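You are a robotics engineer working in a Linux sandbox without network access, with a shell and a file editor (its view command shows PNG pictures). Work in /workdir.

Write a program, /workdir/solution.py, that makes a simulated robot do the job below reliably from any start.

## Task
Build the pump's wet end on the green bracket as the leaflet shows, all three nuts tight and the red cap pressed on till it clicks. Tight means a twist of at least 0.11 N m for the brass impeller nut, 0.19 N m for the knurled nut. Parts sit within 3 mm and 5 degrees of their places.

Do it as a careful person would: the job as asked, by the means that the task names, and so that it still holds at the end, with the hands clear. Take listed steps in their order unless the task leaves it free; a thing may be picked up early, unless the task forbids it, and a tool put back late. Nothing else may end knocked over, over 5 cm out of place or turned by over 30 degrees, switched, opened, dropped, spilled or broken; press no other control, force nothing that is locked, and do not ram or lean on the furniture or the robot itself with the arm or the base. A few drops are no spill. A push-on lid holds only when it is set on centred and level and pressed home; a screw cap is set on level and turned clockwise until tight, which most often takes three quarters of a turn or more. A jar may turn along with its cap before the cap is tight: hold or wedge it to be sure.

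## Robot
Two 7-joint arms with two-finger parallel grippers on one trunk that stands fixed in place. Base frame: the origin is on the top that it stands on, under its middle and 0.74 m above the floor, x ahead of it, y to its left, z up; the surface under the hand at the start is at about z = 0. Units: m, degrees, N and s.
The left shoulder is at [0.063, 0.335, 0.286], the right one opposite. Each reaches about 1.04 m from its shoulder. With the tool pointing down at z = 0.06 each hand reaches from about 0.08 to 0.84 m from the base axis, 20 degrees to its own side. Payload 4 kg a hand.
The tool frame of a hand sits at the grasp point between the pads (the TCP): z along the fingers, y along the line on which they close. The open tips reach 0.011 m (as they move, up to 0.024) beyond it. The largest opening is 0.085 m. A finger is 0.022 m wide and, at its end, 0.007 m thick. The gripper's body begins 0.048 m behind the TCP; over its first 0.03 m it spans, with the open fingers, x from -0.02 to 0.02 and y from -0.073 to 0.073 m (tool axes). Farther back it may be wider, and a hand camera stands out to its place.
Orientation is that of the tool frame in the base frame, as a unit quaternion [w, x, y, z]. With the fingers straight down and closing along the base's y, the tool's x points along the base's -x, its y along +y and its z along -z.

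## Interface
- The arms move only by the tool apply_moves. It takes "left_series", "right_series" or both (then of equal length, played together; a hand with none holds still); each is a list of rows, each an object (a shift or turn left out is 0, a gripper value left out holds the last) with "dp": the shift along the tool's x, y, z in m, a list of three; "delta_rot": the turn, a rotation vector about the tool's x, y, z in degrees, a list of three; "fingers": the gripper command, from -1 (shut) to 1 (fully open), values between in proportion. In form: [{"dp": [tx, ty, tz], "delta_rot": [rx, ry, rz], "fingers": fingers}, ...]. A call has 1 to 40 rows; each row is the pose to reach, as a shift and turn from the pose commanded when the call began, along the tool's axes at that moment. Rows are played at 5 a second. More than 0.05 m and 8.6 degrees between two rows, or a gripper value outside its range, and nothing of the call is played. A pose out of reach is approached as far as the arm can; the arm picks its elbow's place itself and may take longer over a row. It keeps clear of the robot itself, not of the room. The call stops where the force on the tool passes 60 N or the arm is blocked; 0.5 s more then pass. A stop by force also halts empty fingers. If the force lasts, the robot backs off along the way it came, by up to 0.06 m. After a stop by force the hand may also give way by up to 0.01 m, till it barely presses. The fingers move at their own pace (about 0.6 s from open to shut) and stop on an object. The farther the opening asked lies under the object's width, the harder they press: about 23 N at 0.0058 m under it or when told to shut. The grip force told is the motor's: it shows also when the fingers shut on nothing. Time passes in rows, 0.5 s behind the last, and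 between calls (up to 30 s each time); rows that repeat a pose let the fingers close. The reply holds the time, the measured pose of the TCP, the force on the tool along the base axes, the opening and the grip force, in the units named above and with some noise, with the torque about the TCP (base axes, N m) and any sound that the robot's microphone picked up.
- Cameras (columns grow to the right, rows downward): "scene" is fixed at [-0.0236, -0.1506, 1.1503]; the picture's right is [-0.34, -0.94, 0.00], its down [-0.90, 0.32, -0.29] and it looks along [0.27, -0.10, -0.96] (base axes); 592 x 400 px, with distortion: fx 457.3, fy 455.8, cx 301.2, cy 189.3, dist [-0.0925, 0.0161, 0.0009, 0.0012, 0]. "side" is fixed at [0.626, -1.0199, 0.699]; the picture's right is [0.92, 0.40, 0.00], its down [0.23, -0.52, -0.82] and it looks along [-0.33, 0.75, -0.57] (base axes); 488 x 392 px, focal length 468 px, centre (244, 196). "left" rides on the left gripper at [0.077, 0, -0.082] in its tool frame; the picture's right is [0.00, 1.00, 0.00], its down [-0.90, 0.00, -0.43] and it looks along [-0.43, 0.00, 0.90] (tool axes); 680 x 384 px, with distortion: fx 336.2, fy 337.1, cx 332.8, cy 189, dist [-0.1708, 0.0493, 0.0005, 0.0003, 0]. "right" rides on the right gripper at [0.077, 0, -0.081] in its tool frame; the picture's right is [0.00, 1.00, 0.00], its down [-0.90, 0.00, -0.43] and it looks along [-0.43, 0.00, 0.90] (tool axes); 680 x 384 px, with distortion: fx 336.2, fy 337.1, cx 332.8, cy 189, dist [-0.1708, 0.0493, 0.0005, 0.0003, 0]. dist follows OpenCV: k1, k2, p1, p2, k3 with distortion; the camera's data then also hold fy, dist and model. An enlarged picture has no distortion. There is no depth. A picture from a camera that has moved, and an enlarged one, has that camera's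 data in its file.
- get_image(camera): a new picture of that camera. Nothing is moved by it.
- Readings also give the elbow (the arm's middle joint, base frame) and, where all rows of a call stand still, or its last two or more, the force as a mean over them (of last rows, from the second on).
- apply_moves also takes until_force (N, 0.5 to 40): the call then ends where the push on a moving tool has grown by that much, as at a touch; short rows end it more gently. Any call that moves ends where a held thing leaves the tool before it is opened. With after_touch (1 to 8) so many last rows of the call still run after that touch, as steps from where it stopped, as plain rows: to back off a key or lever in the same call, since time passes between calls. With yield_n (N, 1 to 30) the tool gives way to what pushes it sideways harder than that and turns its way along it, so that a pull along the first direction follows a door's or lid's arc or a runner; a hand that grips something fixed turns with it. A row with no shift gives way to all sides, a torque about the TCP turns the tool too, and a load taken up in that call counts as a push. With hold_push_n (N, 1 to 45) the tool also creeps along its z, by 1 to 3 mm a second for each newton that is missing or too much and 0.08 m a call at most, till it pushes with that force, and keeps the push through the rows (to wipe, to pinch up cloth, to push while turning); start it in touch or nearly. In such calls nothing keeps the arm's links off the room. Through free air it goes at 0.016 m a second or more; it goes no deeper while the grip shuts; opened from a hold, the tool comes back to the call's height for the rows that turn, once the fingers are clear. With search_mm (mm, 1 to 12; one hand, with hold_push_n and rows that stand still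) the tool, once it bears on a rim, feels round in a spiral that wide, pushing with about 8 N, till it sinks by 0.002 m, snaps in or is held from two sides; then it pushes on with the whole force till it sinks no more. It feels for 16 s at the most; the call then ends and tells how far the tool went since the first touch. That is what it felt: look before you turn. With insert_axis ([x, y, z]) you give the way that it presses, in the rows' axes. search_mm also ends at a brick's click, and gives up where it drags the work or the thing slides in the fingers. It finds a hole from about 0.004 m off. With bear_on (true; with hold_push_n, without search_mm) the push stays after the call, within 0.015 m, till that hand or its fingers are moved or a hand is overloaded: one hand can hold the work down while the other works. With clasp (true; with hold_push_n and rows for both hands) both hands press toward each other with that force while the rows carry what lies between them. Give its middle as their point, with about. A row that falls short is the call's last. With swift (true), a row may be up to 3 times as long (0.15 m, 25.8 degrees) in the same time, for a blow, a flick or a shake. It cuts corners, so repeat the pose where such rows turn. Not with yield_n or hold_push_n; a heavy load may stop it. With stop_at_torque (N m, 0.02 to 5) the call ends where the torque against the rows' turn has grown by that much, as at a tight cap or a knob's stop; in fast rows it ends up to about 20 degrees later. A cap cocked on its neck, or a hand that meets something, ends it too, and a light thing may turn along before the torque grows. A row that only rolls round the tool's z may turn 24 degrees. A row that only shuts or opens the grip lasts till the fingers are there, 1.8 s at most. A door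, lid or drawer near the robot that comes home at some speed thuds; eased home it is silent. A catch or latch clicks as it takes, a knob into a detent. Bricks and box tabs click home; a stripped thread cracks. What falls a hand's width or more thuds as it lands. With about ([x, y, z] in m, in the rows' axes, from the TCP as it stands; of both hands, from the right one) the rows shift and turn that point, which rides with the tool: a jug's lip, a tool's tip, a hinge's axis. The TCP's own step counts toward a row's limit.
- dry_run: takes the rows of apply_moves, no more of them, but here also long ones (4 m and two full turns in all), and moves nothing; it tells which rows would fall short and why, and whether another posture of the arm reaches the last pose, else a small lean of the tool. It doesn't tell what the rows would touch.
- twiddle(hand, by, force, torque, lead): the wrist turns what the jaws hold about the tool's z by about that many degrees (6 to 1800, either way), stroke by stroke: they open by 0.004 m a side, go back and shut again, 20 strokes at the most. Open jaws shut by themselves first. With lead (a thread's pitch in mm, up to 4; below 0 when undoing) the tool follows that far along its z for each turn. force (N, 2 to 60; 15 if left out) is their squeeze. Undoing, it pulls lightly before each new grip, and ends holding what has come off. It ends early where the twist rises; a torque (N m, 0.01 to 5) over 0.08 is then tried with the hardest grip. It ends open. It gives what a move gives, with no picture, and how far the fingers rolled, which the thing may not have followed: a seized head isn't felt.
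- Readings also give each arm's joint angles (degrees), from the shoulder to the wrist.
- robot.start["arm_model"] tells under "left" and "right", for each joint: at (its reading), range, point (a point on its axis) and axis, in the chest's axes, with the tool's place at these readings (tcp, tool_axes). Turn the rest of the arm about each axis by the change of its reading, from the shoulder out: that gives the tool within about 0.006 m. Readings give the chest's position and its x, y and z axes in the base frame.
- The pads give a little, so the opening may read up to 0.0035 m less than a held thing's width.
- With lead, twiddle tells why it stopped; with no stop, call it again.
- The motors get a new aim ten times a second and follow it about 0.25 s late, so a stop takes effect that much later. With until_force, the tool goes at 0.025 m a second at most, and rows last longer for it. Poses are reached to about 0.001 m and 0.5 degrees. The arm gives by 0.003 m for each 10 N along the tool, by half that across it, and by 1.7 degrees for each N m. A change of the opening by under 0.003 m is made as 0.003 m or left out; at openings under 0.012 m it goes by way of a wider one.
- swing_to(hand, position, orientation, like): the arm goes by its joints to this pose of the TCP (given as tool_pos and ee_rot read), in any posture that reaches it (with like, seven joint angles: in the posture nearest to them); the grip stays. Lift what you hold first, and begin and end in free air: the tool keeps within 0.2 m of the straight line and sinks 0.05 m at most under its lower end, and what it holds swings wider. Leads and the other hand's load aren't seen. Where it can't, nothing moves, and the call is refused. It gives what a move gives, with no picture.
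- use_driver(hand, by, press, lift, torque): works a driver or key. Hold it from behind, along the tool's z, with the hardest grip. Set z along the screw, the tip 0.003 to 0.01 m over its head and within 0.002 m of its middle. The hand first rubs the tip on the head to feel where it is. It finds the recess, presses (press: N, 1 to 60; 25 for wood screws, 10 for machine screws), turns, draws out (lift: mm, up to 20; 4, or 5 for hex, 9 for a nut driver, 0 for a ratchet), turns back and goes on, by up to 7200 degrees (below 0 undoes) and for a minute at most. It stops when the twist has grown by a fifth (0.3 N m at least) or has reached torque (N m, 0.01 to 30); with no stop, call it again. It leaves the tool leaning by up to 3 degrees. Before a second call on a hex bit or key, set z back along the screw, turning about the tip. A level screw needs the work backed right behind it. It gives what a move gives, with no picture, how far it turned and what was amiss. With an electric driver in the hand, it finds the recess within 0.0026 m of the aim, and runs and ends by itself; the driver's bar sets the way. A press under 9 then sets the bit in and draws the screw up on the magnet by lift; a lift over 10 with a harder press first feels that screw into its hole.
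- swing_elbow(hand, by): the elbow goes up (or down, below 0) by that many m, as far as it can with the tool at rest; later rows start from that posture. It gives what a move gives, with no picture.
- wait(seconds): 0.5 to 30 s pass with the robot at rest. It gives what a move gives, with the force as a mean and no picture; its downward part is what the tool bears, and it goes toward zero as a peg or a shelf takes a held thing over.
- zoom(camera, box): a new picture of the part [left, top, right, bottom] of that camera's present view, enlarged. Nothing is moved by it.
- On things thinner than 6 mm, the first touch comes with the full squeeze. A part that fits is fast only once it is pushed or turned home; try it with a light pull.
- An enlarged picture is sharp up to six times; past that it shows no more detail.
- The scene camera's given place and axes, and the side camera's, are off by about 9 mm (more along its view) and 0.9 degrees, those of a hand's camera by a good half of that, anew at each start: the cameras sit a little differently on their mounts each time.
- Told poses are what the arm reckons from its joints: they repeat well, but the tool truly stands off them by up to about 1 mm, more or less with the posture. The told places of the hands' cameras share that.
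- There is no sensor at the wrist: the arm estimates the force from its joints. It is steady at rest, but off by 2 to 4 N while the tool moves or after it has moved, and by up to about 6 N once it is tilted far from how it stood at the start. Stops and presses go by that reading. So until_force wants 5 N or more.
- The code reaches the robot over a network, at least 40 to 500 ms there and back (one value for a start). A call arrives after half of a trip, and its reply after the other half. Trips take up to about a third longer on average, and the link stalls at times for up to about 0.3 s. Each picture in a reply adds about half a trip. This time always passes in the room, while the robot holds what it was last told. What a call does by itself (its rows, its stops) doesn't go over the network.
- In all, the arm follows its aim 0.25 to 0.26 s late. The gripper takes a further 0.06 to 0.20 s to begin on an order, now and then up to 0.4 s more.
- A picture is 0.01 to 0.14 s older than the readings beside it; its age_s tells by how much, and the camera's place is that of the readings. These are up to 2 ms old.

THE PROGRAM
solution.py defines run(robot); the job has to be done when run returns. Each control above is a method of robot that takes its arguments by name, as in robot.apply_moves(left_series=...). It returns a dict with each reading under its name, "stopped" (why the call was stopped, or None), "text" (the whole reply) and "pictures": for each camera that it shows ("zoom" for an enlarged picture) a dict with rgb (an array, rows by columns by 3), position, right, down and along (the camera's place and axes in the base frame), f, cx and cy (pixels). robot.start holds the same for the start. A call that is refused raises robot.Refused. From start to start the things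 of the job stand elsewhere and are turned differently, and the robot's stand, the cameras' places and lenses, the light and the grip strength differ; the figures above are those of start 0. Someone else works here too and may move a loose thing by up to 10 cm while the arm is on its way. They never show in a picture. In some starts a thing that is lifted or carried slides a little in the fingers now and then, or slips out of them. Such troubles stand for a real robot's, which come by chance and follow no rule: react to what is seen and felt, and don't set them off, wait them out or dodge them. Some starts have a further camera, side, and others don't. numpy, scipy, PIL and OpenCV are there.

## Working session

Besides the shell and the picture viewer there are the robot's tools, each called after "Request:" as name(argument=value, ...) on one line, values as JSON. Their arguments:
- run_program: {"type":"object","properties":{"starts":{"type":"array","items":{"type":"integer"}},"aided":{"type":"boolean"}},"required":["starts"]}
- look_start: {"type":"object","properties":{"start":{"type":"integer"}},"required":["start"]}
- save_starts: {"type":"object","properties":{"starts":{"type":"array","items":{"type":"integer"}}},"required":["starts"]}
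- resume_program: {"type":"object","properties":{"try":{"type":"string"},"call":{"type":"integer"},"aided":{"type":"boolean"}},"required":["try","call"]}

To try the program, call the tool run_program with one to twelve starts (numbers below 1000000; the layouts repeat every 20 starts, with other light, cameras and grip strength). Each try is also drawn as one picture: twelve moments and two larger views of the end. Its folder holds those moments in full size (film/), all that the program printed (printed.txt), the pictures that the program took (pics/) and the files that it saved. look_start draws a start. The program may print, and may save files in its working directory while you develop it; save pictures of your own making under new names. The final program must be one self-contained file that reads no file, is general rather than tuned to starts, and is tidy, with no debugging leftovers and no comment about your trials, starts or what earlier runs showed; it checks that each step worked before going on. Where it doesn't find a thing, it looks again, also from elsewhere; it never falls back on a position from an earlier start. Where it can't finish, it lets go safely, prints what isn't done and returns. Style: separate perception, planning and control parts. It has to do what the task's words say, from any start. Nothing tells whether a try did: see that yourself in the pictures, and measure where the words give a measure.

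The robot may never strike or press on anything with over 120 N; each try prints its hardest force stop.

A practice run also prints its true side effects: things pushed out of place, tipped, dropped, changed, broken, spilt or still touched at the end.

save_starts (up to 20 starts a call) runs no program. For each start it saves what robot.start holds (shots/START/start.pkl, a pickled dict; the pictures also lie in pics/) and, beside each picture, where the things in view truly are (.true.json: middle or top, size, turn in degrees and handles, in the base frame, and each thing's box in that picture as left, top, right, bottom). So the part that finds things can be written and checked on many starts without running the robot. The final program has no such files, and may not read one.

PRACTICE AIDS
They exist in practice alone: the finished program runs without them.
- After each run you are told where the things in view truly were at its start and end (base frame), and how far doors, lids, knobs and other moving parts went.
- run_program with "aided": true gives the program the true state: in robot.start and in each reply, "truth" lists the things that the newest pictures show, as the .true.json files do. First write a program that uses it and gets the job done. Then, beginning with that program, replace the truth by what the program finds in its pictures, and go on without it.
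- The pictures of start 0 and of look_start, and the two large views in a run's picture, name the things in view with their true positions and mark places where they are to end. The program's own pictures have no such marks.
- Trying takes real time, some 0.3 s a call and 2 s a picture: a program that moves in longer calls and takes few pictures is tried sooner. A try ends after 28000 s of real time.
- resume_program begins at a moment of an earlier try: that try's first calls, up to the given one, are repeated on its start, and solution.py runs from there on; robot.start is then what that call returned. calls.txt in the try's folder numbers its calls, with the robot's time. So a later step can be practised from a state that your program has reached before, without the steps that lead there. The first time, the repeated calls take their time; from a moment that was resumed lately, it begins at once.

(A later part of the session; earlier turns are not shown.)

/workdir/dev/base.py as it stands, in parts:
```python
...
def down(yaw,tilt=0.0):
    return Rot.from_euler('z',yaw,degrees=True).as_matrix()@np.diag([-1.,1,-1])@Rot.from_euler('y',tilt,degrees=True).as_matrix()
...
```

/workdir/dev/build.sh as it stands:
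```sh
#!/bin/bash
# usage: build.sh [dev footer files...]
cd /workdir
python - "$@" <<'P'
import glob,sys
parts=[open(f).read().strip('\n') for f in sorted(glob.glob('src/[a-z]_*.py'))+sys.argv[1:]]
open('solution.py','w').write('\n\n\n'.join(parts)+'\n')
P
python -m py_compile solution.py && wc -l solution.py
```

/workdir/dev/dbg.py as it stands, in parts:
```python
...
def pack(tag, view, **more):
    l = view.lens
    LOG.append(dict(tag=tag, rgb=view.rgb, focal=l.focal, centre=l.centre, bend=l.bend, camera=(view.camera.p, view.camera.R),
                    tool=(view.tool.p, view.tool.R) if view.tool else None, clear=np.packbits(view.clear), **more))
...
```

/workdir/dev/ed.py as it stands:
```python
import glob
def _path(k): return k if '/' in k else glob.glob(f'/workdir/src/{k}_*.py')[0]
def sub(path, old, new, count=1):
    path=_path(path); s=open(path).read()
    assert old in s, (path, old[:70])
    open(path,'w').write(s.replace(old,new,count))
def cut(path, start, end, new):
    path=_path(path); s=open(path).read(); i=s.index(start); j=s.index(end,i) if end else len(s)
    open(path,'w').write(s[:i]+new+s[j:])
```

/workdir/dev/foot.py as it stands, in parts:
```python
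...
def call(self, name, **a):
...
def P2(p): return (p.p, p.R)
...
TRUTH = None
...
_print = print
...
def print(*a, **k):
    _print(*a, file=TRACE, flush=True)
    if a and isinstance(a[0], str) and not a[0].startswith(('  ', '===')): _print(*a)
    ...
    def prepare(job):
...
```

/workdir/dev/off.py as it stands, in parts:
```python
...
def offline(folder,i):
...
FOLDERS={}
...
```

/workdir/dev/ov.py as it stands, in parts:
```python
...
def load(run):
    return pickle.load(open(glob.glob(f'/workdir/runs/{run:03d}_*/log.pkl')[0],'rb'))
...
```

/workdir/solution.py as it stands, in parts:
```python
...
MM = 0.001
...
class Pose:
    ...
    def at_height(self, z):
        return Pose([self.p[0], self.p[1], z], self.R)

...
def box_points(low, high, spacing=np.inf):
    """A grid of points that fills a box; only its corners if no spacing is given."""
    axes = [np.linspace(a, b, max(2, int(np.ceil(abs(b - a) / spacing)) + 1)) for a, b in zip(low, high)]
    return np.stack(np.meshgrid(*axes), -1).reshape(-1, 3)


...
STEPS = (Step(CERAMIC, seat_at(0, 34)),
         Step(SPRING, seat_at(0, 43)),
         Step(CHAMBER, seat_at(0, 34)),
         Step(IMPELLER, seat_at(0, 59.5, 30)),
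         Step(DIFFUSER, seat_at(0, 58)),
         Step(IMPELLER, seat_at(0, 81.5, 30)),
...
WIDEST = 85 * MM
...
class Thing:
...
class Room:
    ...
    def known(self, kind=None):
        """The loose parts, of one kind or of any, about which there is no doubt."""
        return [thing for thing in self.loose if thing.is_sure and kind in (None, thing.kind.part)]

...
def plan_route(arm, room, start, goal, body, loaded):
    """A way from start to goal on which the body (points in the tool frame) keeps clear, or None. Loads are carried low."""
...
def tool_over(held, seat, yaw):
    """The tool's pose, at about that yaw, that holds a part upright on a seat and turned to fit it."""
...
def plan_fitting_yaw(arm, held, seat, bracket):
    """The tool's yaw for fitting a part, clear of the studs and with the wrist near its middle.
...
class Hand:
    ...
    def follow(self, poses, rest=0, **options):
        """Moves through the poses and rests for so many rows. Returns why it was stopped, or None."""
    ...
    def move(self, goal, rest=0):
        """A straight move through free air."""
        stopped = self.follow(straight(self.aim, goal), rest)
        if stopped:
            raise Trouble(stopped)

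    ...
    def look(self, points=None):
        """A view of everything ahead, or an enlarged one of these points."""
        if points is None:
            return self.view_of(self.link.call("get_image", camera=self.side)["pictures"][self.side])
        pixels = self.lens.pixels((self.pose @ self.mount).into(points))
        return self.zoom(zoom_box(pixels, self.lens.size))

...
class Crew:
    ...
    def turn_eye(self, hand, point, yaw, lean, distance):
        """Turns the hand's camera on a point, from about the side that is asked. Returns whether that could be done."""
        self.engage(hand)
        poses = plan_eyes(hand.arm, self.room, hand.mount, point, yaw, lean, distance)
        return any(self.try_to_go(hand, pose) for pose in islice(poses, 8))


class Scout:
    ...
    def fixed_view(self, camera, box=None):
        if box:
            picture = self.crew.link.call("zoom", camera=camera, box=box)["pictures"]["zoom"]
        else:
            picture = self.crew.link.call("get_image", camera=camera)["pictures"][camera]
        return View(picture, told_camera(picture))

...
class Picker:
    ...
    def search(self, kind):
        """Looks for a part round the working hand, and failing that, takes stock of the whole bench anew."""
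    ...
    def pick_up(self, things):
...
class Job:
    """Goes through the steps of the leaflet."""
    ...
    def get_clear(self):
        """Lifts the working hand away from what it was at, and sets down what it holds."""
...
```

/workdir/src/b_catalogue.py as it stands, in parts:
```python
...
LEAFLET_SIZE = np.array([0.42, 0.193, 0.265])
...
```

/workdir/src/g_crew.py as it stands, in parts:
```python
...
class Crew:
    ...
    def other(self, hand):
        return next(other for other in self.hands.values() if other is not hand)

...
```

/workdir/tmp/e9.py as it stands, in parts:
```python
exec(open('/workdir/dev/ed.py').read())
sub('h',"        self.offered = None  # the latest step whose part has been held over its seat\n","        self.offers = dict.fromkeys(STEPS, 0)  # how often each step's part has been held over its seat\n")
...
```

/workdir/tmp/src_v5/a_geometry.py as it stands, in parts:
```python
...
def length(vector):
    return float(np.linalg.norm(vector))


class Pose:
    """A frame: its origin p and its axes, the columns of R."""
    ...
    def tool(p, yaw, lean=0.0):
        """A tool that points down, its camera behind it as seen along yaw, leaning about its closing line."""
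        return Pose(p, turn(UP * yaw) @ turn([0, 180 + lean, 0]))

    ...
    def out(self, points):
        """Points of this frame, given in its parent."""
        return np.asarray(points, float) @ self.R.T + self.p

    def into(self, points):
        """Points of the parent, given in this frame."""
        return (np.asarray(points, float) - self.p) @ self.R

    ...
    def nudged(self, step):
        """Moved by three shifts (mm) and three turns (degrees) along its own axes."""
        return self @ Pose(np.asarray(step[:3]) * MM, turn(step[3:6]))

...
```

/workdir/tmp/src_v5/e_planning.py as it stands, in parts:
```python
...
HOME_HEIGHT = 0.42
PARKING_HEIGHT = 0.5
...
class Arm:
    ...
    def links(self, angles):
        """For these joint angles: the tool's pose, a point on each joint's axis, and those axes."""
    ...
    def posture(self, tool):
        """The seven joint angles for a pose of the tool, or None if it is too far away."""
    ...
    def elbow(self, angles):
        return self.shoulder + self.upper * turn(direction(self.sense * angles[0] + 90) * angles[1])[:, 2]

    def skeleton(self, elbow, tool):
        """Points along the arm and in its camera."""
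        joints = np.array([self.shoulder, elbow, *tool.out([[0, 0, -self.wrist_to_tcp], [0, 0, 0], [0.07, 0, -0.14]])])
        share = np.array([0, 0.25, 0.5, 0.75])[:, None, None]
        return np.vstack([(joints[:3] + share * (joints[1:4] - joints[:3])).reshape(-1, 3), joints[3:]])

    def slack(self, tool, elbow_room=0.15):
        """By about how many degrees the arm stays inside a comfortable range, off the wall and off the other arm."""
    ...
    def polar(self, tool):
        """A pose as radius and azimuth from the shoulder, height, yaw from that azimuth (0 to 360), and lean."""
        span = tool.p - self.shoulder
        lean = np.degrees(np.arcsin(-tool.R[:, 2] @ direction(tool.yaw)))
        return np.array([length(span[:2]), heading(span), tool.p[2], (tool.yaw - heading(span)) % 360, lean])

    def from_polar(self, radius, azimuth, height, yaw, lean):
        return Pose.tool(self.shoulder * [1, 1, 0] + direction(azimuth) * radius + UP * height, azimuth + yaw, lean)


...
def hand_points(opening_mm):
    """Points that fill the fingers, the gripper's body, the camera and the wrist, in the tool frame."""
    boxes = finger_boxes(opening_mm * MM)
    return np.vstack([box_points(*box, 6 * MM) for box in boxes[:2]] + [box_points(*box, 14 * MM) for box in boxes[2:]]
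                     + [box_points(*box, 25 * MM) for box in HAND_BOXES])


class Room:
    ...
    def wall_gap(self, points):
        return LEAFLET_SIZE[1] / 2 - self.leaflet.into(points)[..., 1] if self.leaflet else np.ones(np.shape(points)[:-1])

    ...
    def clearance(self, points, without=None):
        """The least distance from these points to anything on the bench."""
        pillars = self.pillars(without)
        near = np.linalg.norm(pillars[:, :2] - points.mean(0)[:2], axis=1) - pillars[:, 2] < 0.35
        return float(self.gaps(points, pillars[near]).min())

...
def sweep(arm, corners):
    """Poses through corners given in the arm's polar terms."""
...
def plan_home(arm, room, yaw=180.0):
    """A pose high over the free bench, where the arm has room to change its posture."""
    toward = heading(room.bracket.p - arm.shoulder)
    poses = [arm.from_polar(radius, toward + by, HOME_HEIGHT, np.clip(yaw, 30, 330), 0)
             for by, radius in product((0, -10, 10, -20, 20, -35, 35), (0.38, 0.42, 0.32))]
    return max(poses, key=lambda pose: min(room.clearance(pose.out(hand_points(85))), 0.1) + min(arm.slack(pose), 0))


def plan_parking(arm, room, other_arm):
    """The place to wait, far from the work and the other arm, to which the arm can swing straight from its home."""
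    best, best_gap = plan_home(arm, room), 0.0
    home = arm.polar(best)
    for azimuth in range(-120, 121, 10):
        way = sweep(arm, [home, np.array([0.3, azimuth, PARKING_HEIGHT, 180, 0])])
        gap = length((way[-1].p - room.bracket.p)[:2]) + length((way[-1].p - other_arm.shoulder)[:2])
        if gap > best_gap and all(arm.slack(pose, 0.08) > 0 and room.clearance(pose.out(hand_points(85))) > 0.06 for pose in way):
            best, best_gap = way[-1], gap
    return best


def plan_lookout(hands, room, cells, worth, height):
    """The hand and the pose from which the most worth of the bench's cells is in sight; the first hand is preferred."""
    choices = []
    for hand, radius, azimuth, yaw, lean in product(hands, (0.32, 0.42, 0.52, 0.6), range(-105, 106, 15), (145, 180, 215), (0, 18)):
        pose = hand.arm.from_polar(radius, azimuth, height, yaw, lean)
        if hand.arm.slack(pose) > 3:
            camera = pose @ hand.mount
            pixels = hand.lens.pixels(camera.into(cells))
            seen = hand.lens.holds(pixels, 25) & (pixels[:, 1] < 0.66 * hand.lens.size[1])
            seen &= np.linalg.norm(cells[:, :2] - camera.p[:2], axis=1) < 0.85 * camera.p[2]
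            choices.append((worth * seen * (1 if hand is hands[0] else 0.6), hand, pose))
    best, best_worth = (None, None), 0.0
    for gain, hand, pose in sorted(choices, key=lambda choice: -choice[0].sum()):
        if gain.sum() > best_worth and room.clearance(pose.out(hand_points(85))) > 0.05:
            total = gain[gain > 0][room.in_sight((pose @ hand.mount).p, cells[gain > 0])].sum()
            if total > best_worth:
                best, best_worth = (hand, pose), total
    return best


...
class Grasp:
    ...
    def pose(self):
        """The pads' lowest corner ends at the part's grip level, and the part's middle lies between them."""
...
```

View /workdir/tmp/a.png

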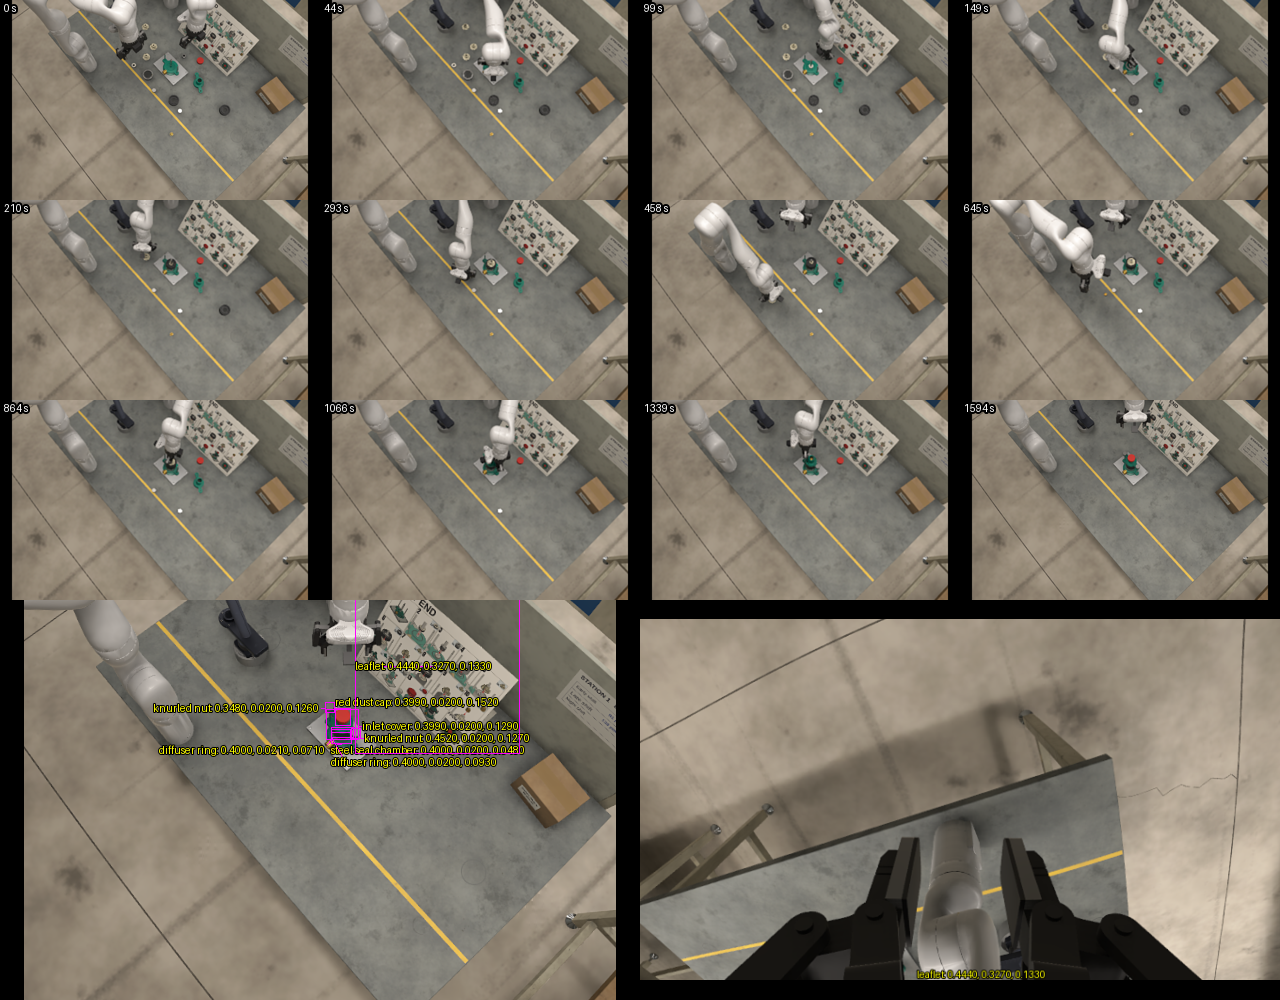

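```bash
cd /workdir; grep -a "leaflet" runs/036_start79/trace.txt; cat > tmp/p2.py <<'EOF'
exec(open('/workdir/dev/off.py').read())
job=offline('036_start79',0); L,R=job.crew.arms['left'],job.crew.arms['right']
def sk(a,q):
    t,p,_=a.links(np.array(q,float)); return a.skeleton(p[3],t)
N=sk(L,[53, 15, 1, 68, 0, 97, 1])
for q in ([64, 26, -4, 96, 2, 58, -20],[-8, 32, -77, 116, 36, 61, -57],[-8, 52, -95, 115, 53, 79, -75],[6, 53, -72, 88, 51, 77, 43],[5, 53, -72, 88, 51, 77, 43]):
    D=cdist(sk(R,q),N); print(round(D.min(),3),np.unravel_index(D.argmin(),D.shape))
EOF
python tmp/p2.py
```

```text
  leaflet [438.18 317.41   0.  ] 3.0 0.42
  leaflet [441.18 317.56   0.  ] 3.0 0.45
  leaflet [440.66 327.55   0.  ] -0.0 0.8
  leaflet [443.66 330.55   0.  ] 1.0 0.9
0.112 (10, 8)
0.094 (5, 12)
0.089 (2, 11)
0.089 (10, 13)
0.093 (10, 13)
```

```bash
cd /workdir; cat > tmp/e.py <<'EOF'
exec(open('/workdir/dev/ed.py').read())
cut('e','''    home = arm.polar(best)
    for azimuth in range(-120''','''            best, best_gap = way[-1], gap''','''    home, elbow_room = arm.polar(best), min(0.15, room.wall_gap(arm.shoulder) + 0.015)
    for radius, azimuth in product((0.3, 0.37), range(-120, 121, 10)):
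        way = sweep(arm, [home, np.array([radius, azimuth, PARKING_HEIGHT, 180, 0])])
        gap = length((way[-1].p - room.bracket.p)[:2]) + length((way[-1].p - other_arm.shoulder)[:2]) - 3 * (radius - 0.3)
        if gap > best_gap and all(arm.slack(pose, elbow_room) > 0 and room.clearance(pose.out(hand_points(85))) > 0.06 for pose in way):
''')
EOF
python tmp/e.py; cat > tmp/p3.py <<'EOF'
exec(open('/workdir/dev/off.py').read())
for f in sorted(glob.glob('/workdir/runs/0[23]*/state0.pkl')): FOLDERS[int(f.split('/')[-2].split('start')[1])%20]=f.split('/')[-2]
for n in (0,1,9,10,11,17,19):
  f=FOLDERS[n]
  for dy,da in ((0,0),(-13,3),(13,-3),(-20,-3),(20,3)) if n in (10,19) else ((0,0),):
    job=offline(f,0); r=job.room; true=r.leaflet; r.leaflet=r.leaflet.nudged([0,dy,0,0,0,da]); r.loose.clear(); out=[]
    for s,h in job.crew.hands.items():
        h.arm.neighbour=np.full((1,3),9.)
        P=plan_parking(h.arm,r,job.crew.other(h).arm); e=h.arm.elbow(h.arm.posture(P))
        out.append(f"{s[0]} wall {r.wall_gap(h.arm.shoulder):.2f} park {h.arm.polar(P)[:3]} d={length((P.p-r.bracket.p)[:2]):.2f} elbow {LEAFLET_SIZE[1]/2-true.into(e)[1]:.3f} hand {(LEAFLET_SIZE[1]/2-true.into(P.out(hand_points(85)))[:,1]).min():.2f}")
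    print(n,dy,da,*out)
EOF
python tmp/p3.py
```

```text
0 0 0 l wall 0.29 park [  0.3 -20.    0.5] d=0.36 elbow 0.294 hand 0.07 r wall 0.75 park [   0.3 -120.     0.5] d=0.65 elbow 0.757 hand 0.99
1 0 0 l wall 0.61 park [  0.3 110.    0.5] d=0.56 elbow 0.615 hand 0.65 r wall 0.59 park [   0.3 -100.     0.5] d=0.82 elbow 0.586 hand 0.55
9 0 0 l wall 0.77 park [  0.3 120.    0.5] d=0.65 elbow 0.769 hand 1.01 r wall 0.29 park [ 0.3 20.   0.5] d=0.35 elbow 0.289 hand 0.08
10 0 0 l wall 0.10 park [  0.37 -20.     0.5 ] d=0.18 elbow 0.122 hand 0.13 r wall 0.76 park [   0.3 -110.     0.5] d=0.77 elbow 0.762 hand 1.00
10 -13 3 l wall 0.07 park [  0.37 -20.     0.5 ] d=0.18 elbow 0.122 hand 0.13 r wall 0.73 park [   0.3 -110.     0.5] d=0.77 elbow 0.762 hand 1.00
10 13 -3 l wall 0.13 park [  0.37 -20.     0.5 ] d=0.18 elbow 0.122 hand 0.13 r wall 0.79 park [   0.3 -110.     0.5] d=0.77 elbow 0.762 hand 1.00
10 -20 -3 l wall 0.10 park [  0.37 -20.     0.5 ] d=0.18 elbow 0.122 hand 0.13 r wall 0.76 park [   0.3 -110.     0.5] d=0.77 elbow 0.762 hand 1.00
10 20 3 l wall 0.10 park [  0.37 -20.     0.5 ] d=0.18 elbow 0.122 hand 0.13 r wall 0.76 park [   0.3 -110.     0.5] d=0.77 elbow 0.762 hand 1.00
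11 0 0 l wall 0.32 park [  0.3 -20.    0.5] d=0.24 elbow 0.316 hand 0.08 r wall 0.76 park [   0.3 -100.     0.5] d=0.67 elbow 0.763 hand 0.94
17 0 0 l wall 0.76 park [  0.3 110.    0.5] d=0.65 elbow 0.766 hand 0.98 r wall 0.30 park [ 0.3 20.   0.5] d=0.29 elbow 0.299 hand 0.08
19 0 0 l wall 0.09 park [  0.37 -20.     0.5 ] d=0.18 elbow 0.118 hand 0.15 r wall 0.75 park [   0.3 -110.     0.5] d=0.77 elbow 0.754 hand 0.98
19 -13 3 l wall 0.06 park [  0.37 -10.     0.5 ] d=0.25 elbow 0.105 hand 0.09 r wall 0.72 park [   0.3 -110.     0.5] d=0.77 elbow 0.754 hand 0.98
19 13 -3 l wall 0.12 park [  0.37 -20.     0.5 ] d=0.18 elbow 0.118 hand 0.15 r wall 0.78 park [   0.3 -110.     0.5] d=0.77 elbow 0.754 hand 0.98
19 -20 -3 l wall 0.09 park [  0.37 -20.     0.5 ] d=0.18 elbow 0.118 hand 0.15 r wall 0.75 park [   0.3 -110.     0.5] d=0.77 elbow 0.754 hand 0.98
19 20 3 l wall 0.09 park [  0.37 -10.     0.5 ] d=0.25 elbow 0.105 hand 0.09 r wall 0.75 park [   0.3 -110.     0.5] d=0.77 elbow 0.754 hand 0.98
```

```bash
cd /workdir; cat > tmp/e.py <<'EOF'
exec(open('/workdir/dev/ed.py').read())
cut('e','''def plan_parking(''','''def plan_lookout(''','''def plan_parking(arm, room, other_arm):
    """The place to wait, far from the work and the other arm, to which the arm can swing straight from its home.

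    The arm is folded, unless its shoulder is so near the wall that it has to stretch out along it.
    """
    home, elbow_room = plan_home(arm, room), min(0.15, room.wall_gap(arm.shoulder) + 0.015)
    for radius in (0.3, 0.6):
        ways = [sweep(arm, [arm.polar(home), np.array([radius, azimuth, PARKING_HEIGHT, 180, 0])]) for azimuth in range(-120, 121, 10)]
        ways.sort(key=lambda way: -sum(length((way[-1].p - point)[:2]) for point in (room.bracket.p, other_arm.shoulder)))
        for way in ways:
            if all(arm.slack(pose, elbow_room) > 0 and room.clearance(pose.out(hand_points(85))) > 0.06 for pose in way):
                return way[-1]
    return home


''')
EOF
python tmp/e.py; python tmp/p3.py
```

```text
0 0 0 l wall 0.29 park [  0.3 -20.    0.5] d=0.36 elbow 0.294 hand 0.07 r wall 0.75 park [   0.3 -120.     0.5] d=0.65 elbow 0.757 hand 0.99
1 0 0 l wall 0.61 park [  0.3 110.    0.5] d=0.56 elbow 0.615 hand 0.65 r wall 0.59 park [   0.3 -100.     0.5] d=0.82 elbow 0.586 hand 0.55
9 0 0 l wall 0.77 park [  0.3 120.    0.5] d=0.65 elbow 0.769 hand 1.01 r wall 0.29 park [ 0.3 20.   0.5] d=0.35 elbow 0.289 hand 0.08
10 0 0 l wall 0.10 park [  0.42 -42.25   0.42] d=0.04 elbow 0.168 hand 0.29 r wall 0.76 park [   0.3 -110.     0.5] d=0.77 elbow 0.762 hand 1.00
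10 -13 3 l wall 0.07 park [  0.42 -52.25   0.42] d=0.09 elbow 0.181 hand 0.35 r wall 0.73 park [   0.3 -110.     0.5] d=0.77 elbow 0.762 hand 1.00
10 13 -3 l wall 0.13 park [  0.38 -42.25   0.42] d=0.08 elbow 0.142 hand 0.27 r wall 0.79 park [   0.3 -110.     0.5] d=0.77 elbow 0.762 hand 1.00
10 -20 -3 l wall 0.10 park [  0.42 -42.25   0.42] d=0.04 elbow 0.168 hand 0.29 r wall 0.76 park [   0.3 -110.     0.5] d=0.77 elbow 0.762 hand 1.00
10 20 3 l wall 0.10 park [  0.42 -42.25   0.42] d=0.04 elbow 0.168 hand 0.29 r wall 0.76 park [   0.3 -110.     0.5] d=0.77 elbow 0.762 hand 1.00
11 0 0 l wall 0.32 park [  0.3 -20.    0.5] d=0.24 elbow 0.316 hand 0.08 r wall 0.76 park [   0.3 -100.     0.5] d=0.67 elbow 0.763 hand 0.94
17 0 0 l wall 0.76 park [  0.3 110.    0.5] d=0.65 elbow 0.766 hand 0.98 r wall 0.30 park [ 0.3 20.   0.5] d=0.29 elbow 0.299 hand 0.08
19 0 0 l wall 0.09 park [  0.42 -42.33   0.42] d=0.04 elbow 0.165 hand 0.31 r wall 0.75 park [   0.3 -110.     0.5] d=0.77 elbow 0.754 hand 0.98
19 -13 3 l wall 0.06 park [  0.42 -62.33   0.42] d=0.16 elbow 0.187 hand 0.41 r wall 0.72 park [   0.3 -110.     0.5] d=0.77 elbow 0.754 hand 0.98
19 13 -3 l wall 0.12 park [  0.38 -42.33   0.42] d=0.08 elbow 0.137 hand 0.28 r wall 0.78 park [   0.3 -110.     0.5] d=0.77 elbow 0.754 hand 0.98
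19 -20 -3 l wall 0.09 park [  0.42 -42.33   0.42] d=0.04 elbow 0.165 hand 0.31 r wall 0.75 park [   0.3 -110.     0.5] d=0.77 elbow 0.754 hand 0.98
19 20 3 l wall 0.09 park [  0.42 -42.33   0.42] d=0.04 elbow 0.165 hand 0.31 r wall 0.75 park [   0.3 -110.     0.5] d=0.77 elbow 0.754 hand 0.98
```

```bash
cd /workdir; cat > tmp/p4.py <<'EOF'
exec(open('/workdir/dev/off.py').read())
job=offline('036_start79',0); r=job.room; a=job.crew.arms['left']; a.neighbour=np.full((1,3),9.); print(a.limits.T)
for rad in (.45,.5,.55,.6):
    for az in (-20,-10):
        P=a.from_polar(rad,az,.5,180,0); q=a.posture(P); print(rad,az,q,round(a.slack(P,.108),1),round(r.clearance(P.out(hand_points(85))),3),r.wall_gap(a.elbow(q)).round(3),round(length((P.p-r.bracket.p)[:2]),2))
EOF
python tmp/p4.py
```

```text
[[-175. -126. -175.    2. -175. -117. -175.]
 [ 175.  126.  175.  145.  175.  117.  175.]]
0.45 -20 [ 20.    23.44   0.    40.56   0.   116.     0.  ] -4.0 0.15 0.151 0.18
0.45 -10 [ 10.    23.44   0.    40.56  -0.   116.    -0.  ] -4.0 0.101 0.123 0.25
0.5 -20 [ 20.    35.09   0.    20.09   0.   124.83   0.  ] -12.8 0.15 0.177 0.19
0.5 -10 [ 10.    35.09   0.    20.09  -0.   124.83  -0.  ] -12.8 0.11 0.137 0.27Traceback (most recent call last):
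  File "/workdir/tmp/p4.py", line 5, in <module>
    P=a.from_polar(rad,az,.5,180,0); q=a.posture(P); print(rad,az,q,round(a.slack(P,.108),1),round(r.clearance(P.out(hand_points(85))),3),r.wall_gap(a.elbow(q)).round(3),round(length((P.p-r.bracket.p)[:2]),2))
                                                                                                                                                     ~~~~~~~^^^
  File "solution", line 1035, in elbow
TypeError: 'NoneType' object is not subscriptable
```

```bash
cd /workdir; cat > tmp/p4.py <<'EOF'
exec(open('/workdir/dev/off.py').read())
job=offline('036_start79',0); r=job.room; a=job.crew.arms['left']; b=job.crew.arms['right']; a.neighbour=np.full((1,3),9.)
def sk(a,P): return a.skeleton(a.elbow(a.posture(P)),P)
W=[sk(b,Pose.tool(r.bracket.out([x,0,.18]),y)) for x in (-.052,.052) for y in (180,225,270)]
for rad,z in ((.3,.5),(.37,.5),(.42,.48),(.5,.42),(.55,.38),(.6,.35)):
    for az in (-20,-10):
        P=a.from_polar(rad,az,z,180,0); q=a.posture(P)
        if q is not None: print(rad,z,az,q,round(a.slack(P,.108),1),round(r.clearance(P.out(hand_points(85))),3),r.wall_gap(a.elbow(q)).round(3),round(length((P.p-r.bracket.p)[:2]),2),round(min(cdist(w,sk(a,P)).min() for w in W),3))
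EOF
python tmp/p4.py
```

```text
0.3 0.5 -20 [ 20.     0.4    0.    70.46   0.   109.14   0.  ] -6.6 0.123 0.092 0.21 0.207
0.3 0.5 -10 [ 10.     0.4    0.    70.46  -0.   109.14  -0.  ] -6.8 0.072 0.091 0.26 0.258
0.37 0.5 -20 [ 20.    10.32   0.    59.22   0.   110.46   0.  ] 1.5 0.148 0.118 0.18 0.189
0.37 0.5 -10 [ 10.    10.32   0.    59.22  -0.   110.46  -0.  ] -1.2 0.086 0.105 0.25 0.247
0.42 0.48 -20 [ 20.    16.9    0.    54.31   0.   108.79   0.  ] 3.2 0.15 0.135 0.17 0.166
0.42 0.48 -10 [ 10.    16.9    0.    54.31  -0.   108.79  -0.  ] 2.5 0.095 0.114 0.25 0.232
0.5 0.42 -20 [ 20.    27.38   0.    49.72   0.   102.91   0.  ] 9.1 0.15 0.16 0.19 0.137
0.5 0.42 -10 [ 10.    27.38   0.    49.72  -0.   102.91  -0.  ] 8.0 0.11 0.128 0.27 0.207
0.55 0.38 -20 [ 20.    34.97   0.    44.21   0.   100.83   0.  ] 11.2 0.15 0.177 0.21 0.121
0.55 0.38 -10 [ 10.    34.97   0.    44.21  -0.   100.83  -0.  ] 11.2 0.12 0.137 0.29 0.202
0.6 0.35 -20 [ 20.    44.35   0.    32.23   0.   103.42   0.  ] 8.6 0.15 0.196 0.25 0.138
0.6 0.35 -10 [ 10.    44.35   0.    32.23  -0.   103.42  -0.  ] 8.6 0.128 0.147 0.32 0.218
```

```bash
cd /workdir; cat > tmp/e.py <<'EOF'
exec(open('/workdir/dev/ed.py').read())
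sub('e','for radius in (0.3, 0.6):','for radius, height in ((0.3, PARKING_HEIGHT), (0.5, HOME_HEIGHT)):')
sub('e','np.array([radius, azimuth, PARKING_HEIGHT, 180, 0])]) for azimuth in range(-120, 121, 10)]','np.array([radius, azimuth, height, 180, 0])]) for azimuth in range(-120, 121, 5)]')
EOF
python tmp/e.py; time python tmp/p3.py; grep -a -B12 -A3 "askew" runs/036_start73/trace.txt | cut -c1-220 | head -40
```

```text
0 0 0 l wall 0.29 park [  0.3 -20.    0.5] d=0.36 elbow 0.294 hand 0.07 r wall 0.75 park [   0.3 -115.     0.5] d=0.64 elbow 0.757 hand 0.98
1 0 0 l wall 0.61 park [  0.3 110.    0.5] d=0.56 elbow 0.615 hand 0.65 r wall 0.59 park [   0.3 -100.     0.5] d=0.82 elbow 0.586 hand 0.55
9 0 0 l wall 0.77 park [  0.3 115.    0.5] d=0.64 elbow 0.769 hand 1.00 r wall 0.29 park [ 0.3 20.   0.5] d=0.35 elbow 0.289 hand 0.08
10 0 0 l wall 0.10 park [  0.5  -10.     0.42] d=0.27 elbow 0.122 hand 0.08 r wall 0.76 park [   0.3 -110.     0.5] d=0.77 elbow 0.762 hand 1.00
10 -13 3 l wall 0.07 park [  0.5  -10.     0.42] d=0.27 elbow 0.122 hand 0.08 r wall 0.73 park [   0.3 -110.     0.5] d=0.77 elbow 0.762 hand 1.00
10 13 -3 l wall 0.13 park [  0.5  -15.     0.42] d=0.23 elbow 0.139 hand 0.12 r wall 0.79 park [   0.3 -110.     0.5] d=0.77 elbow 0.762 hand 1.00
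10 -20 -3 l wall 0.10 park [  0.5  -15.     0.42] d=0.23 elbow 0.139 hand 0.12 r wall 0.76 park [   0.3 -110.     0.5] d=0.77 elbow 0.762 hand 1.00
10 20 3 l wall 0.10 park [  0.5  -10.     0.42] d=0.27 elbow 0.122 hand 0.08 r wall 0.76 park [   0.3 -110.     0.5] d=0.77 elbow 0.762 hand 1.00
11 0 0 l wall 0.32 park [  0.3 -20.    0.5] d=0.24 elbow 0.316 hand 0.08 r wall 0.76 park [   0.3 -100.     0.5] d=0.67 elbow 0.763 hand 0.94
17 0 0 l wall 0.76 park [  0.3 110.    0.5] d=0.65 elbow 0.766 hand 0.98 r wall 0.30 park [ 0.3 20.   0.5] d=0.29 elbow 0.299 hand 0.08
19 0 0 l wall 0.09 park [ 0.5  -5.    0.42] d=0.31 elbow 0.111 hand 0.07 r wall 0.75 park [   0.3 -110.     0.5] d=0.77 elbow 0.754 hand 0.98
19 -13 3 l wall 0.06 park [ 0.5  -5.    0.42] d=0.31 elbow 0.111 hand 0.07 r wall 0.72 park [   0.3 -110.     0.5] d=0.77 elbow 0.754 hand 0.98
19 13 -3 l wall 0.12 park [  0.5  -10.     0.42] d=0.27 elbow 0.128 hand 0.11 r wall 0.78 park [   0.3 -110.     0.5] d=0.77 elbow 0.754 hand 0.98
19 -20 -3 l wall 0.09 park [  0.5  -10.     0.42] d=0.27 elbow 0.128 hand 0.11 r wall 0.75 park [   0.3 -110.     0.5] d=0.77 elbow 0.754 hand 0.98
19 20 3 l wall 0.09 park [ 0.5  -5.    0.42] d=0.31 elbow 0.111 hand 0.07 r wall 0.75 park [   0.3 -110.     0.5] d=0.77 elbow 0.754 hand 0.98
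  take left lean=0 yaw=53 cost=14 suits=True
  scan 1 0.2 s; missing {}
  #191 t=299.4 apply l n=3  p=[238.3, -31.3, 50.8] yaw=53.0 F=[-1.0, 0.5, -0.7] w=30.0 q=[63, 35, 0, 114, 0, 30, 64] 
  #192 t=300.8 apply l n=4  p=[238.3, -31.5, 52.3] yaw=52.8 F=[-1.3, 0.2, -0.5] w=30.0 q=[63, 35, 0, 114, 0, 31, 63] 
  close impeller [238.8, -31.0, -0.3] yaw=52.7 tilt=0.0 s=0.82  | true-est [0.2, 0.0, 0.3] tilt 0
  #194 t=302.4 apply l n=3 {'until_force': 8} p=[238.6, -31.5, 35.2] yaw=53.0 F=[-1.7, 0.0, -0.7] w=30.0 q=[63, 37, -1, 115, 0, 28, 63] 
  #195 t=303.4 apply l n=2  p=[238.7, -31.7, 35.4] yaw=53.0 F=[-1.7, -0.1, -0.7] w=30.0 q=[63, 37, -1, 115, 0, 28, 63] 
  close impeller [238.7, -30.9, -0.3] yaw=52.7 tilt=0.0 s=0.82  | true-est [0.3, -0.1, 0.3] tilt 0
  #197 t=304.8 apply l n=2  p=[238.7, -31.7, 35.4] yaw=53.0 F=[-1.6, 0.2, -0.7] w=17.6 q=[63, 37, 0, 115, 0, 28, 63] 
  #198 t=305.8 apply l n=2  p=[239.1, -31.4, 90.6] yaw=53.0 F=[-0.7, -0.9, -1.9] w=17.6 q=[62, 30, -1, 112, 1, 37, 63] 
  #199 t=310.7 apply l n=21  p=[319.9, -200.3, 187.3] yaw=119.7 F=[-2.7, -0.1, -0.3] w=17.6 q=[73, 44, 19, 65, -14, 73, 5] 
  held impeller [-0.4, -0.0, 37.9] yaw=0.0 tilt=10.7 s=0.51 was [-0.8, 0.0, 35.7] 0.3  | true-est [1.5, -0.7, 5.7] tilt 0
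Trouble with the impeller: it lies askew in the fingers.
  #201 t=312.0 apply l n=2  p=[320.6, -200.2, 207.2] yaw=119.7 F=[-0.8, 0.3, -0.3] w=17.6 q=[73, 43, 19, 62, -13, 76, 5] 
  #203 t=315.3 apply l n=13  p=[311.7, -1.9, 57.3] yaw=127.0 F=[-2.4, -1.2, 0.6] w=17.6 q=[65, 42, 20, 101, -16, 51, 15] 
  #204 t=317.1 apply l n=6 {'until_force': 6} p=[311.3, -2.3, 36.1] yaw=127.2 F=[-1.2, 1.3, 1.6] w=17.6 q=[65, 44, 19, 101, -17, 48, 16] 
real	0m12.675s
user	0m12.749s
sys	0m0.072s
```

```bash
cd /workdir; cat > tmp/n2.py <<'EOF'
exec(open('/workdir/dev/ov.py').read())
import re
for f in sorted(glob.glob('/workdir/runs/0[23]*/trace.txt')):
    d=f.rsplit('/',1)[0]
    if 'DROPS' in open(d+'/solution.py').read(): continue
    st=sorted(glob.glob(d+'/state*.pkl'))
    if not st: continue
    B=Pose(*pickle.load(open(st[0],'rb'))['bracket']); L=open(f,errors='replace').read().split('\n'); t0=0
    for i,l in enumerate(L):
        if l.startswith('  take'): tk=i
        if 'left the fingers' in l:
            j=max(k for k in range(i) if L[k].startswith('  #') and ' p=' in L[k]); m=L[j]
            p=np.array(eval(re.search(r'p=(\[.*?\])',m)[1]))*MM
            row=re.search(r'n=(\d+).*stopped in row (\d+)',m)
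            print(d[-11:],l[17:30],(B.into(p)*1e3).round(),row and row.groups(), 'calls since take',sum(x.startswith('  #') for x in L[tk:j]))
EOF
python tmp/n2.py
```

```text
Traceback (most recent call last):
  File "/workdir/tmp/n2.py", line 15, in <module>
    print(d[-11:],l[17:30],(B.into(p)*1e3).round(),row and row.groups(), 'calls since take',sum(x.startswith('  #') for x in L[tk:j]))
                                                                                                                               ^^
NameError: name 'tk' is not defined. Did you mean: 't0'?
```

```bash
cd /workdir; sed -i 's/; t0=0/; tk=0/' tmp/n2.py; python tmp/n2.py
```

```text
021_start43 knurled nut:  [ 310. -177.   89.] ('2', '1') calls since take 203
021_start44 knurled nut:  [394. -65.  87.] ('2', '2') calls since take 174
027_start54 spring seal:  [-164.  -16.  119.] ('17', '9') calls since take 6
027_start55 impeller: the [-103.   86.   90.] ('15', '5') calls since take 5
027_start55 knurled nut:  [ 160. -171.  103.] ('31', '3') calls since take 5
027_start55 knurled nut:  [128. -39. 245.] ('12', '6') calls since take 5
028_start63 impeller: the [-147.   54.  122.] ('17', '7') calls since take 5
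028_start63 diffuser ring [-232.   50.  163.] ('24', '17') calls since take 5
028_start65 diffuser ring [514.  50. 361.] ('40', '13') calls since take 7
028_start65 knurled nut:  [-107.   -5.  173.] ('23', '8') calls since take 5
028_start65 knurled nut:  [-99.   9. 158.] ('23', '6') calls since take 6
028_start71 seal chamber: [-132.   58.  370.] ('40', '18') calls since take 6
028_start71 brass nut: th [-102.  -12.  177.] ('26', '14') calls since take 5
033_start60 diffuser ring [-186.  -62.  178.] ('40', '28') calls since take 5
033_start64 impeller: the [ 79. 110.  89.] ('23', '11') calls since take 5
033_start70 impeller: the [-198.    0.   91.] ('23', '5') calls since take 5
033_start70 diffuser ring [ -3.   1. 180.] ('4', '4') calls since take 8
035_start60 diffuser ring [ -10. -159.   63.] ('40', '19') calls since take 5
035_start60 diffuser ring [ 24. -86. 210.] ('19', '12') calls since take 5
035_start60 inlet cover:  [238.  63. 108.] ('2', '2') calls since take 4
035_start60 knurled nut:  [272.  65.  85.] ('33', '6') calls since take 5
036_start73 inlet cover:  [236.  58. 108.] ('2', '2') calls since take 5
036_start76 diffuser ring [125.  81. 120.] ('29', '11') calls since take 5
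036_start79 diffuser ring [ -50. -120.   87.] ('17', '4') calls since take 8
036_start79 knurled nut:  [ 226. -133.   85.] ('2', '2') calls since take 5
```

```bash
cd /workdir; cat tmp/drop.py; cat tmp/d.py; ls tmp/*.py | tr '\n' ' '; python - <<'EOF'
import json,glob
f=glob.glob('/workdir/shots/*/pics/*scene.true.json')[0]; d=json.load(open(f)); print(json.dumps(d)[:900])
EOF
```

```text
# dev only: practise the recovery by letting go of chosen parts on the way
DROPS = dict(globals().get('DROPS') or {})
_line_up = Fitter.line_up
_rng = np.random.default_rng(int(time.time()))
def line_up(self, hand, step):
    i = STEPS.index(step)
    if i in DROPS:
        share = DROPS.pop(i); seat = hand.bracket @ step.seat
        goal = tool_over(hand.held, seat.at_height(step.entry + 0.015), plan_fitting_yaw(hand.arm, hand.held, seat, hand.bracket))
        route = plan_route(hand.arm, self.room, hand.aim, goal, hand.body, True)
        n = min(len(route) - 1, int(len(route) * share))
        while n > 0 and length(rotvec_of(hand.aim.R.T @ route[n].R)) > 160 or n > 36: n -= 1
        poses = route[:n + 3]
        rows = hand.rows(poses)
        for row in rows[hand.side + '_series'][n:]: row['fingers'] = float(min(1, 2 * (hand.grip + .004) / WIDEST - 1))
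        hand.link.call('apply_moves', **rows); hand.aim = hand.pose; hand.held = None; hand.opening = hand.width
        _print('DROPPED', step.kind.name, (hand.pose.p * 1e3).round(), 'from bracket', round(length((hand.pose.p - hand.bracket.p)[:2]) * 1e3))
        raise Trouble('it left the fingers')
    return _line_up(self, hand, step)
Fitter.line_up = line_up
DROPS={0:.3,1:.3,3:.4,4:.2,8:.3,10:.2,11:.4,12:.3}
tmp/c1.py tmp/c2.py tmp/c3.py tmp/c4.py tmp/c5.py tmp/d.py tmp/drop.py tmp/e.py tmp/e1.py tmp/e2.py tmp/e3.py tmp/e4.py tmp/e5.py tmp/e6.py tmp/e7.py tmp/e8.py tmp/e9.py tmp/exp.py tmp/k1.py tmp/k2.py tmp/k3.py tmp/k4.py tmp/n1.py tmp/n2.py tmp/o1.py tmp/o2.py tmp/o3.py tmp/o4.py tmp/o5.py tmp/o6.py tmp/p1.py tmp/p2.py tmp/p3.py tmp/p4.py tmp/probe.py tmp/res.py tmp/s1.py tmp/s2.py tmp/s3.py tmp/s4.py tmp/s5.py tmp/s6.py tmp/t.py tmp/t2.py tmp/t3.py tmp/t4.py tmp/t5.py tmp/t6.py tmp/t7.py tmp/truth3.py tmp/truthall.py tmp/v.py tmp/v1.py tmp/v2.py tmp/v3.py tmp/x1.py {"time_s": 0.0, "things": [{"name": "ceramic seal ring", "centre": [0.455, 0.335, 0.005], "size": [0.026, 0.026, 0.009], "yaw": 121.0, "tilt": 0, "foot_top_z": [0.0, 0.009], "box": [180, 118, 190, 128]}, {"name": "spring seal", "centre": [0.498, 0.442, 0.008], "size": [0.024, 0.024, 0.016], "yaw": -59.0, "tilt": 0, "foot_top_z": [0.0, 0.017], "box": [138, 108, 149, 119]}, {"name": "steel seal chamber", "centre": [0.248, 0.34, 0.014], "size": [0.06, 0.06, 0.027], "yaw": 121.0, "tilt": 0, "foot_top_z": [0.0, 0.027], "box": [172, 184, 199, 210]}, {"name": "impeller", "centre": [0.372, 0.327, 0.011], "size": [0.044, 0.044, 0.022], "yaw": -154.0, "tilt": 0, "foot_top_z": [0.0, 0.022], "box": [180, 144, 198, 161]}, {"name": "impeller", "centre": [0.182, -0.021, 0.011], "size": [0.044, 0.044, 0.022], "yaw":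 35.0, "tilt": 0, "foot_top_z": [0.0, 0.022], "box": [327, 197, 345, 215]}, {"name": "imp
```

```bash
cd /workdir; cat > tmp/exp2.py <<'EOF'
# dev only: where do parts end that fall near the bracket?
def _run(robot):
    job = Job(robot); job.prepare(); room, crew = job.room, job.crew; rng = np.random.default_rng(int(time.time())); down = []
    for step in STEPS:
        try:
            things = [t for t in room.known(step.kind) if t not in down]
            if not things: continue
            job.picker.pick_up(things); hand = crew.active
            seat = hand.bracket @ step.seat
            goal = tool_over(hand.held, seat.at_height(step.entry + 0.015), plan_fitting_yaw(hand.arm, hand.held, seat, hand.bracket))
            route = plan_route(hand.arm, room, hand.aim, goal, hand.body, True)
            near = [i for i, p in enumerate(route) if length((p.p - hand.bracket.p)[:2]) < 0.14]
            n = int(rng.choice(near))
            if n > 6: hand.follow(route[:n - 5]); route, n = route[n - 5:], 5
            rows = hand.rows(route[:n + 3])
            for row in rows[hand.side + '_series'][n:]: row['fingers'] = float(min(1, 2 * (hand.grip + .004) / WIDEST - 1))
            hand.link.call('apply_moves', **rows); hand.aim = hand.pose; hand.held = None; hand.opening = hand.width
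            hand.move(hand.aim.at_height(max(0.22, hand.aim.p[2])), rest=10); hand.opening = WIDEST
            crew.turn_eye(hand, hand.bracket.p, 180, 0, 0.36)
            views = [hand.look(), hand.look(hand.bracket.out(box_points((-.13, -.1, 0), (.13, .1, .03))))]
            hand.look(); T = list(TRUTH['things'] if isinstance(TRUTH, dict) else TRUTH); job.scout.fixed_view('scene'); T += list(TRUTH['things'] if isinstance(TRUTH, dict) else TRUTH)
            key = {'seal chamber': 'chamber', 'inlet cover': 'cover'}.get(step.kind.name, step.kind.name.split()[0])
            T = [t for t in T if key in t['name'] and 'carton' not in t['name'] and not (key == 'impeller' and 'nut' in t['name'])
                 and all(length((np.array(t['centre']) - o.pose.p)[:2]) > 0.012 for o in room.loose if o.kind.part is step.kind)]
            at = (hand.bracket.into(route[n].p) * 1e3).round().tolist()
            if T:
                t = T[0]; thing = Thing(step.kind, Pose(np.array(t['centre']) * [1, 1, 0])); down.append(thing)
                if length((thing.pose.p - hand.bracket.p)[:2]) > 0.02: room.loose.append(thing)
                _print('D', key, at, '->', (hand.bracket.into(t['centre']) * 1e3).round().tolist(), 'tilt', t['tilt'], 'foot', round(t['foot_top_z'][0] * 1e3))
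            else: t = None; _print('D', key, at, '-> unseen')
            for v in views: pack('plate', v, kind=step.kind.name, truth=t, bracket=P2(hand.bracket))
        except Trouble as trouble:
            _print('T', step.kind.name, trouble); job.get_clear()
EOF
dev/build.sh dev/dbg.py tmp/exp2.py dev/foot.py; cp solution.py tmp/solution_exp.py
```

```text
2497 solution.py
```

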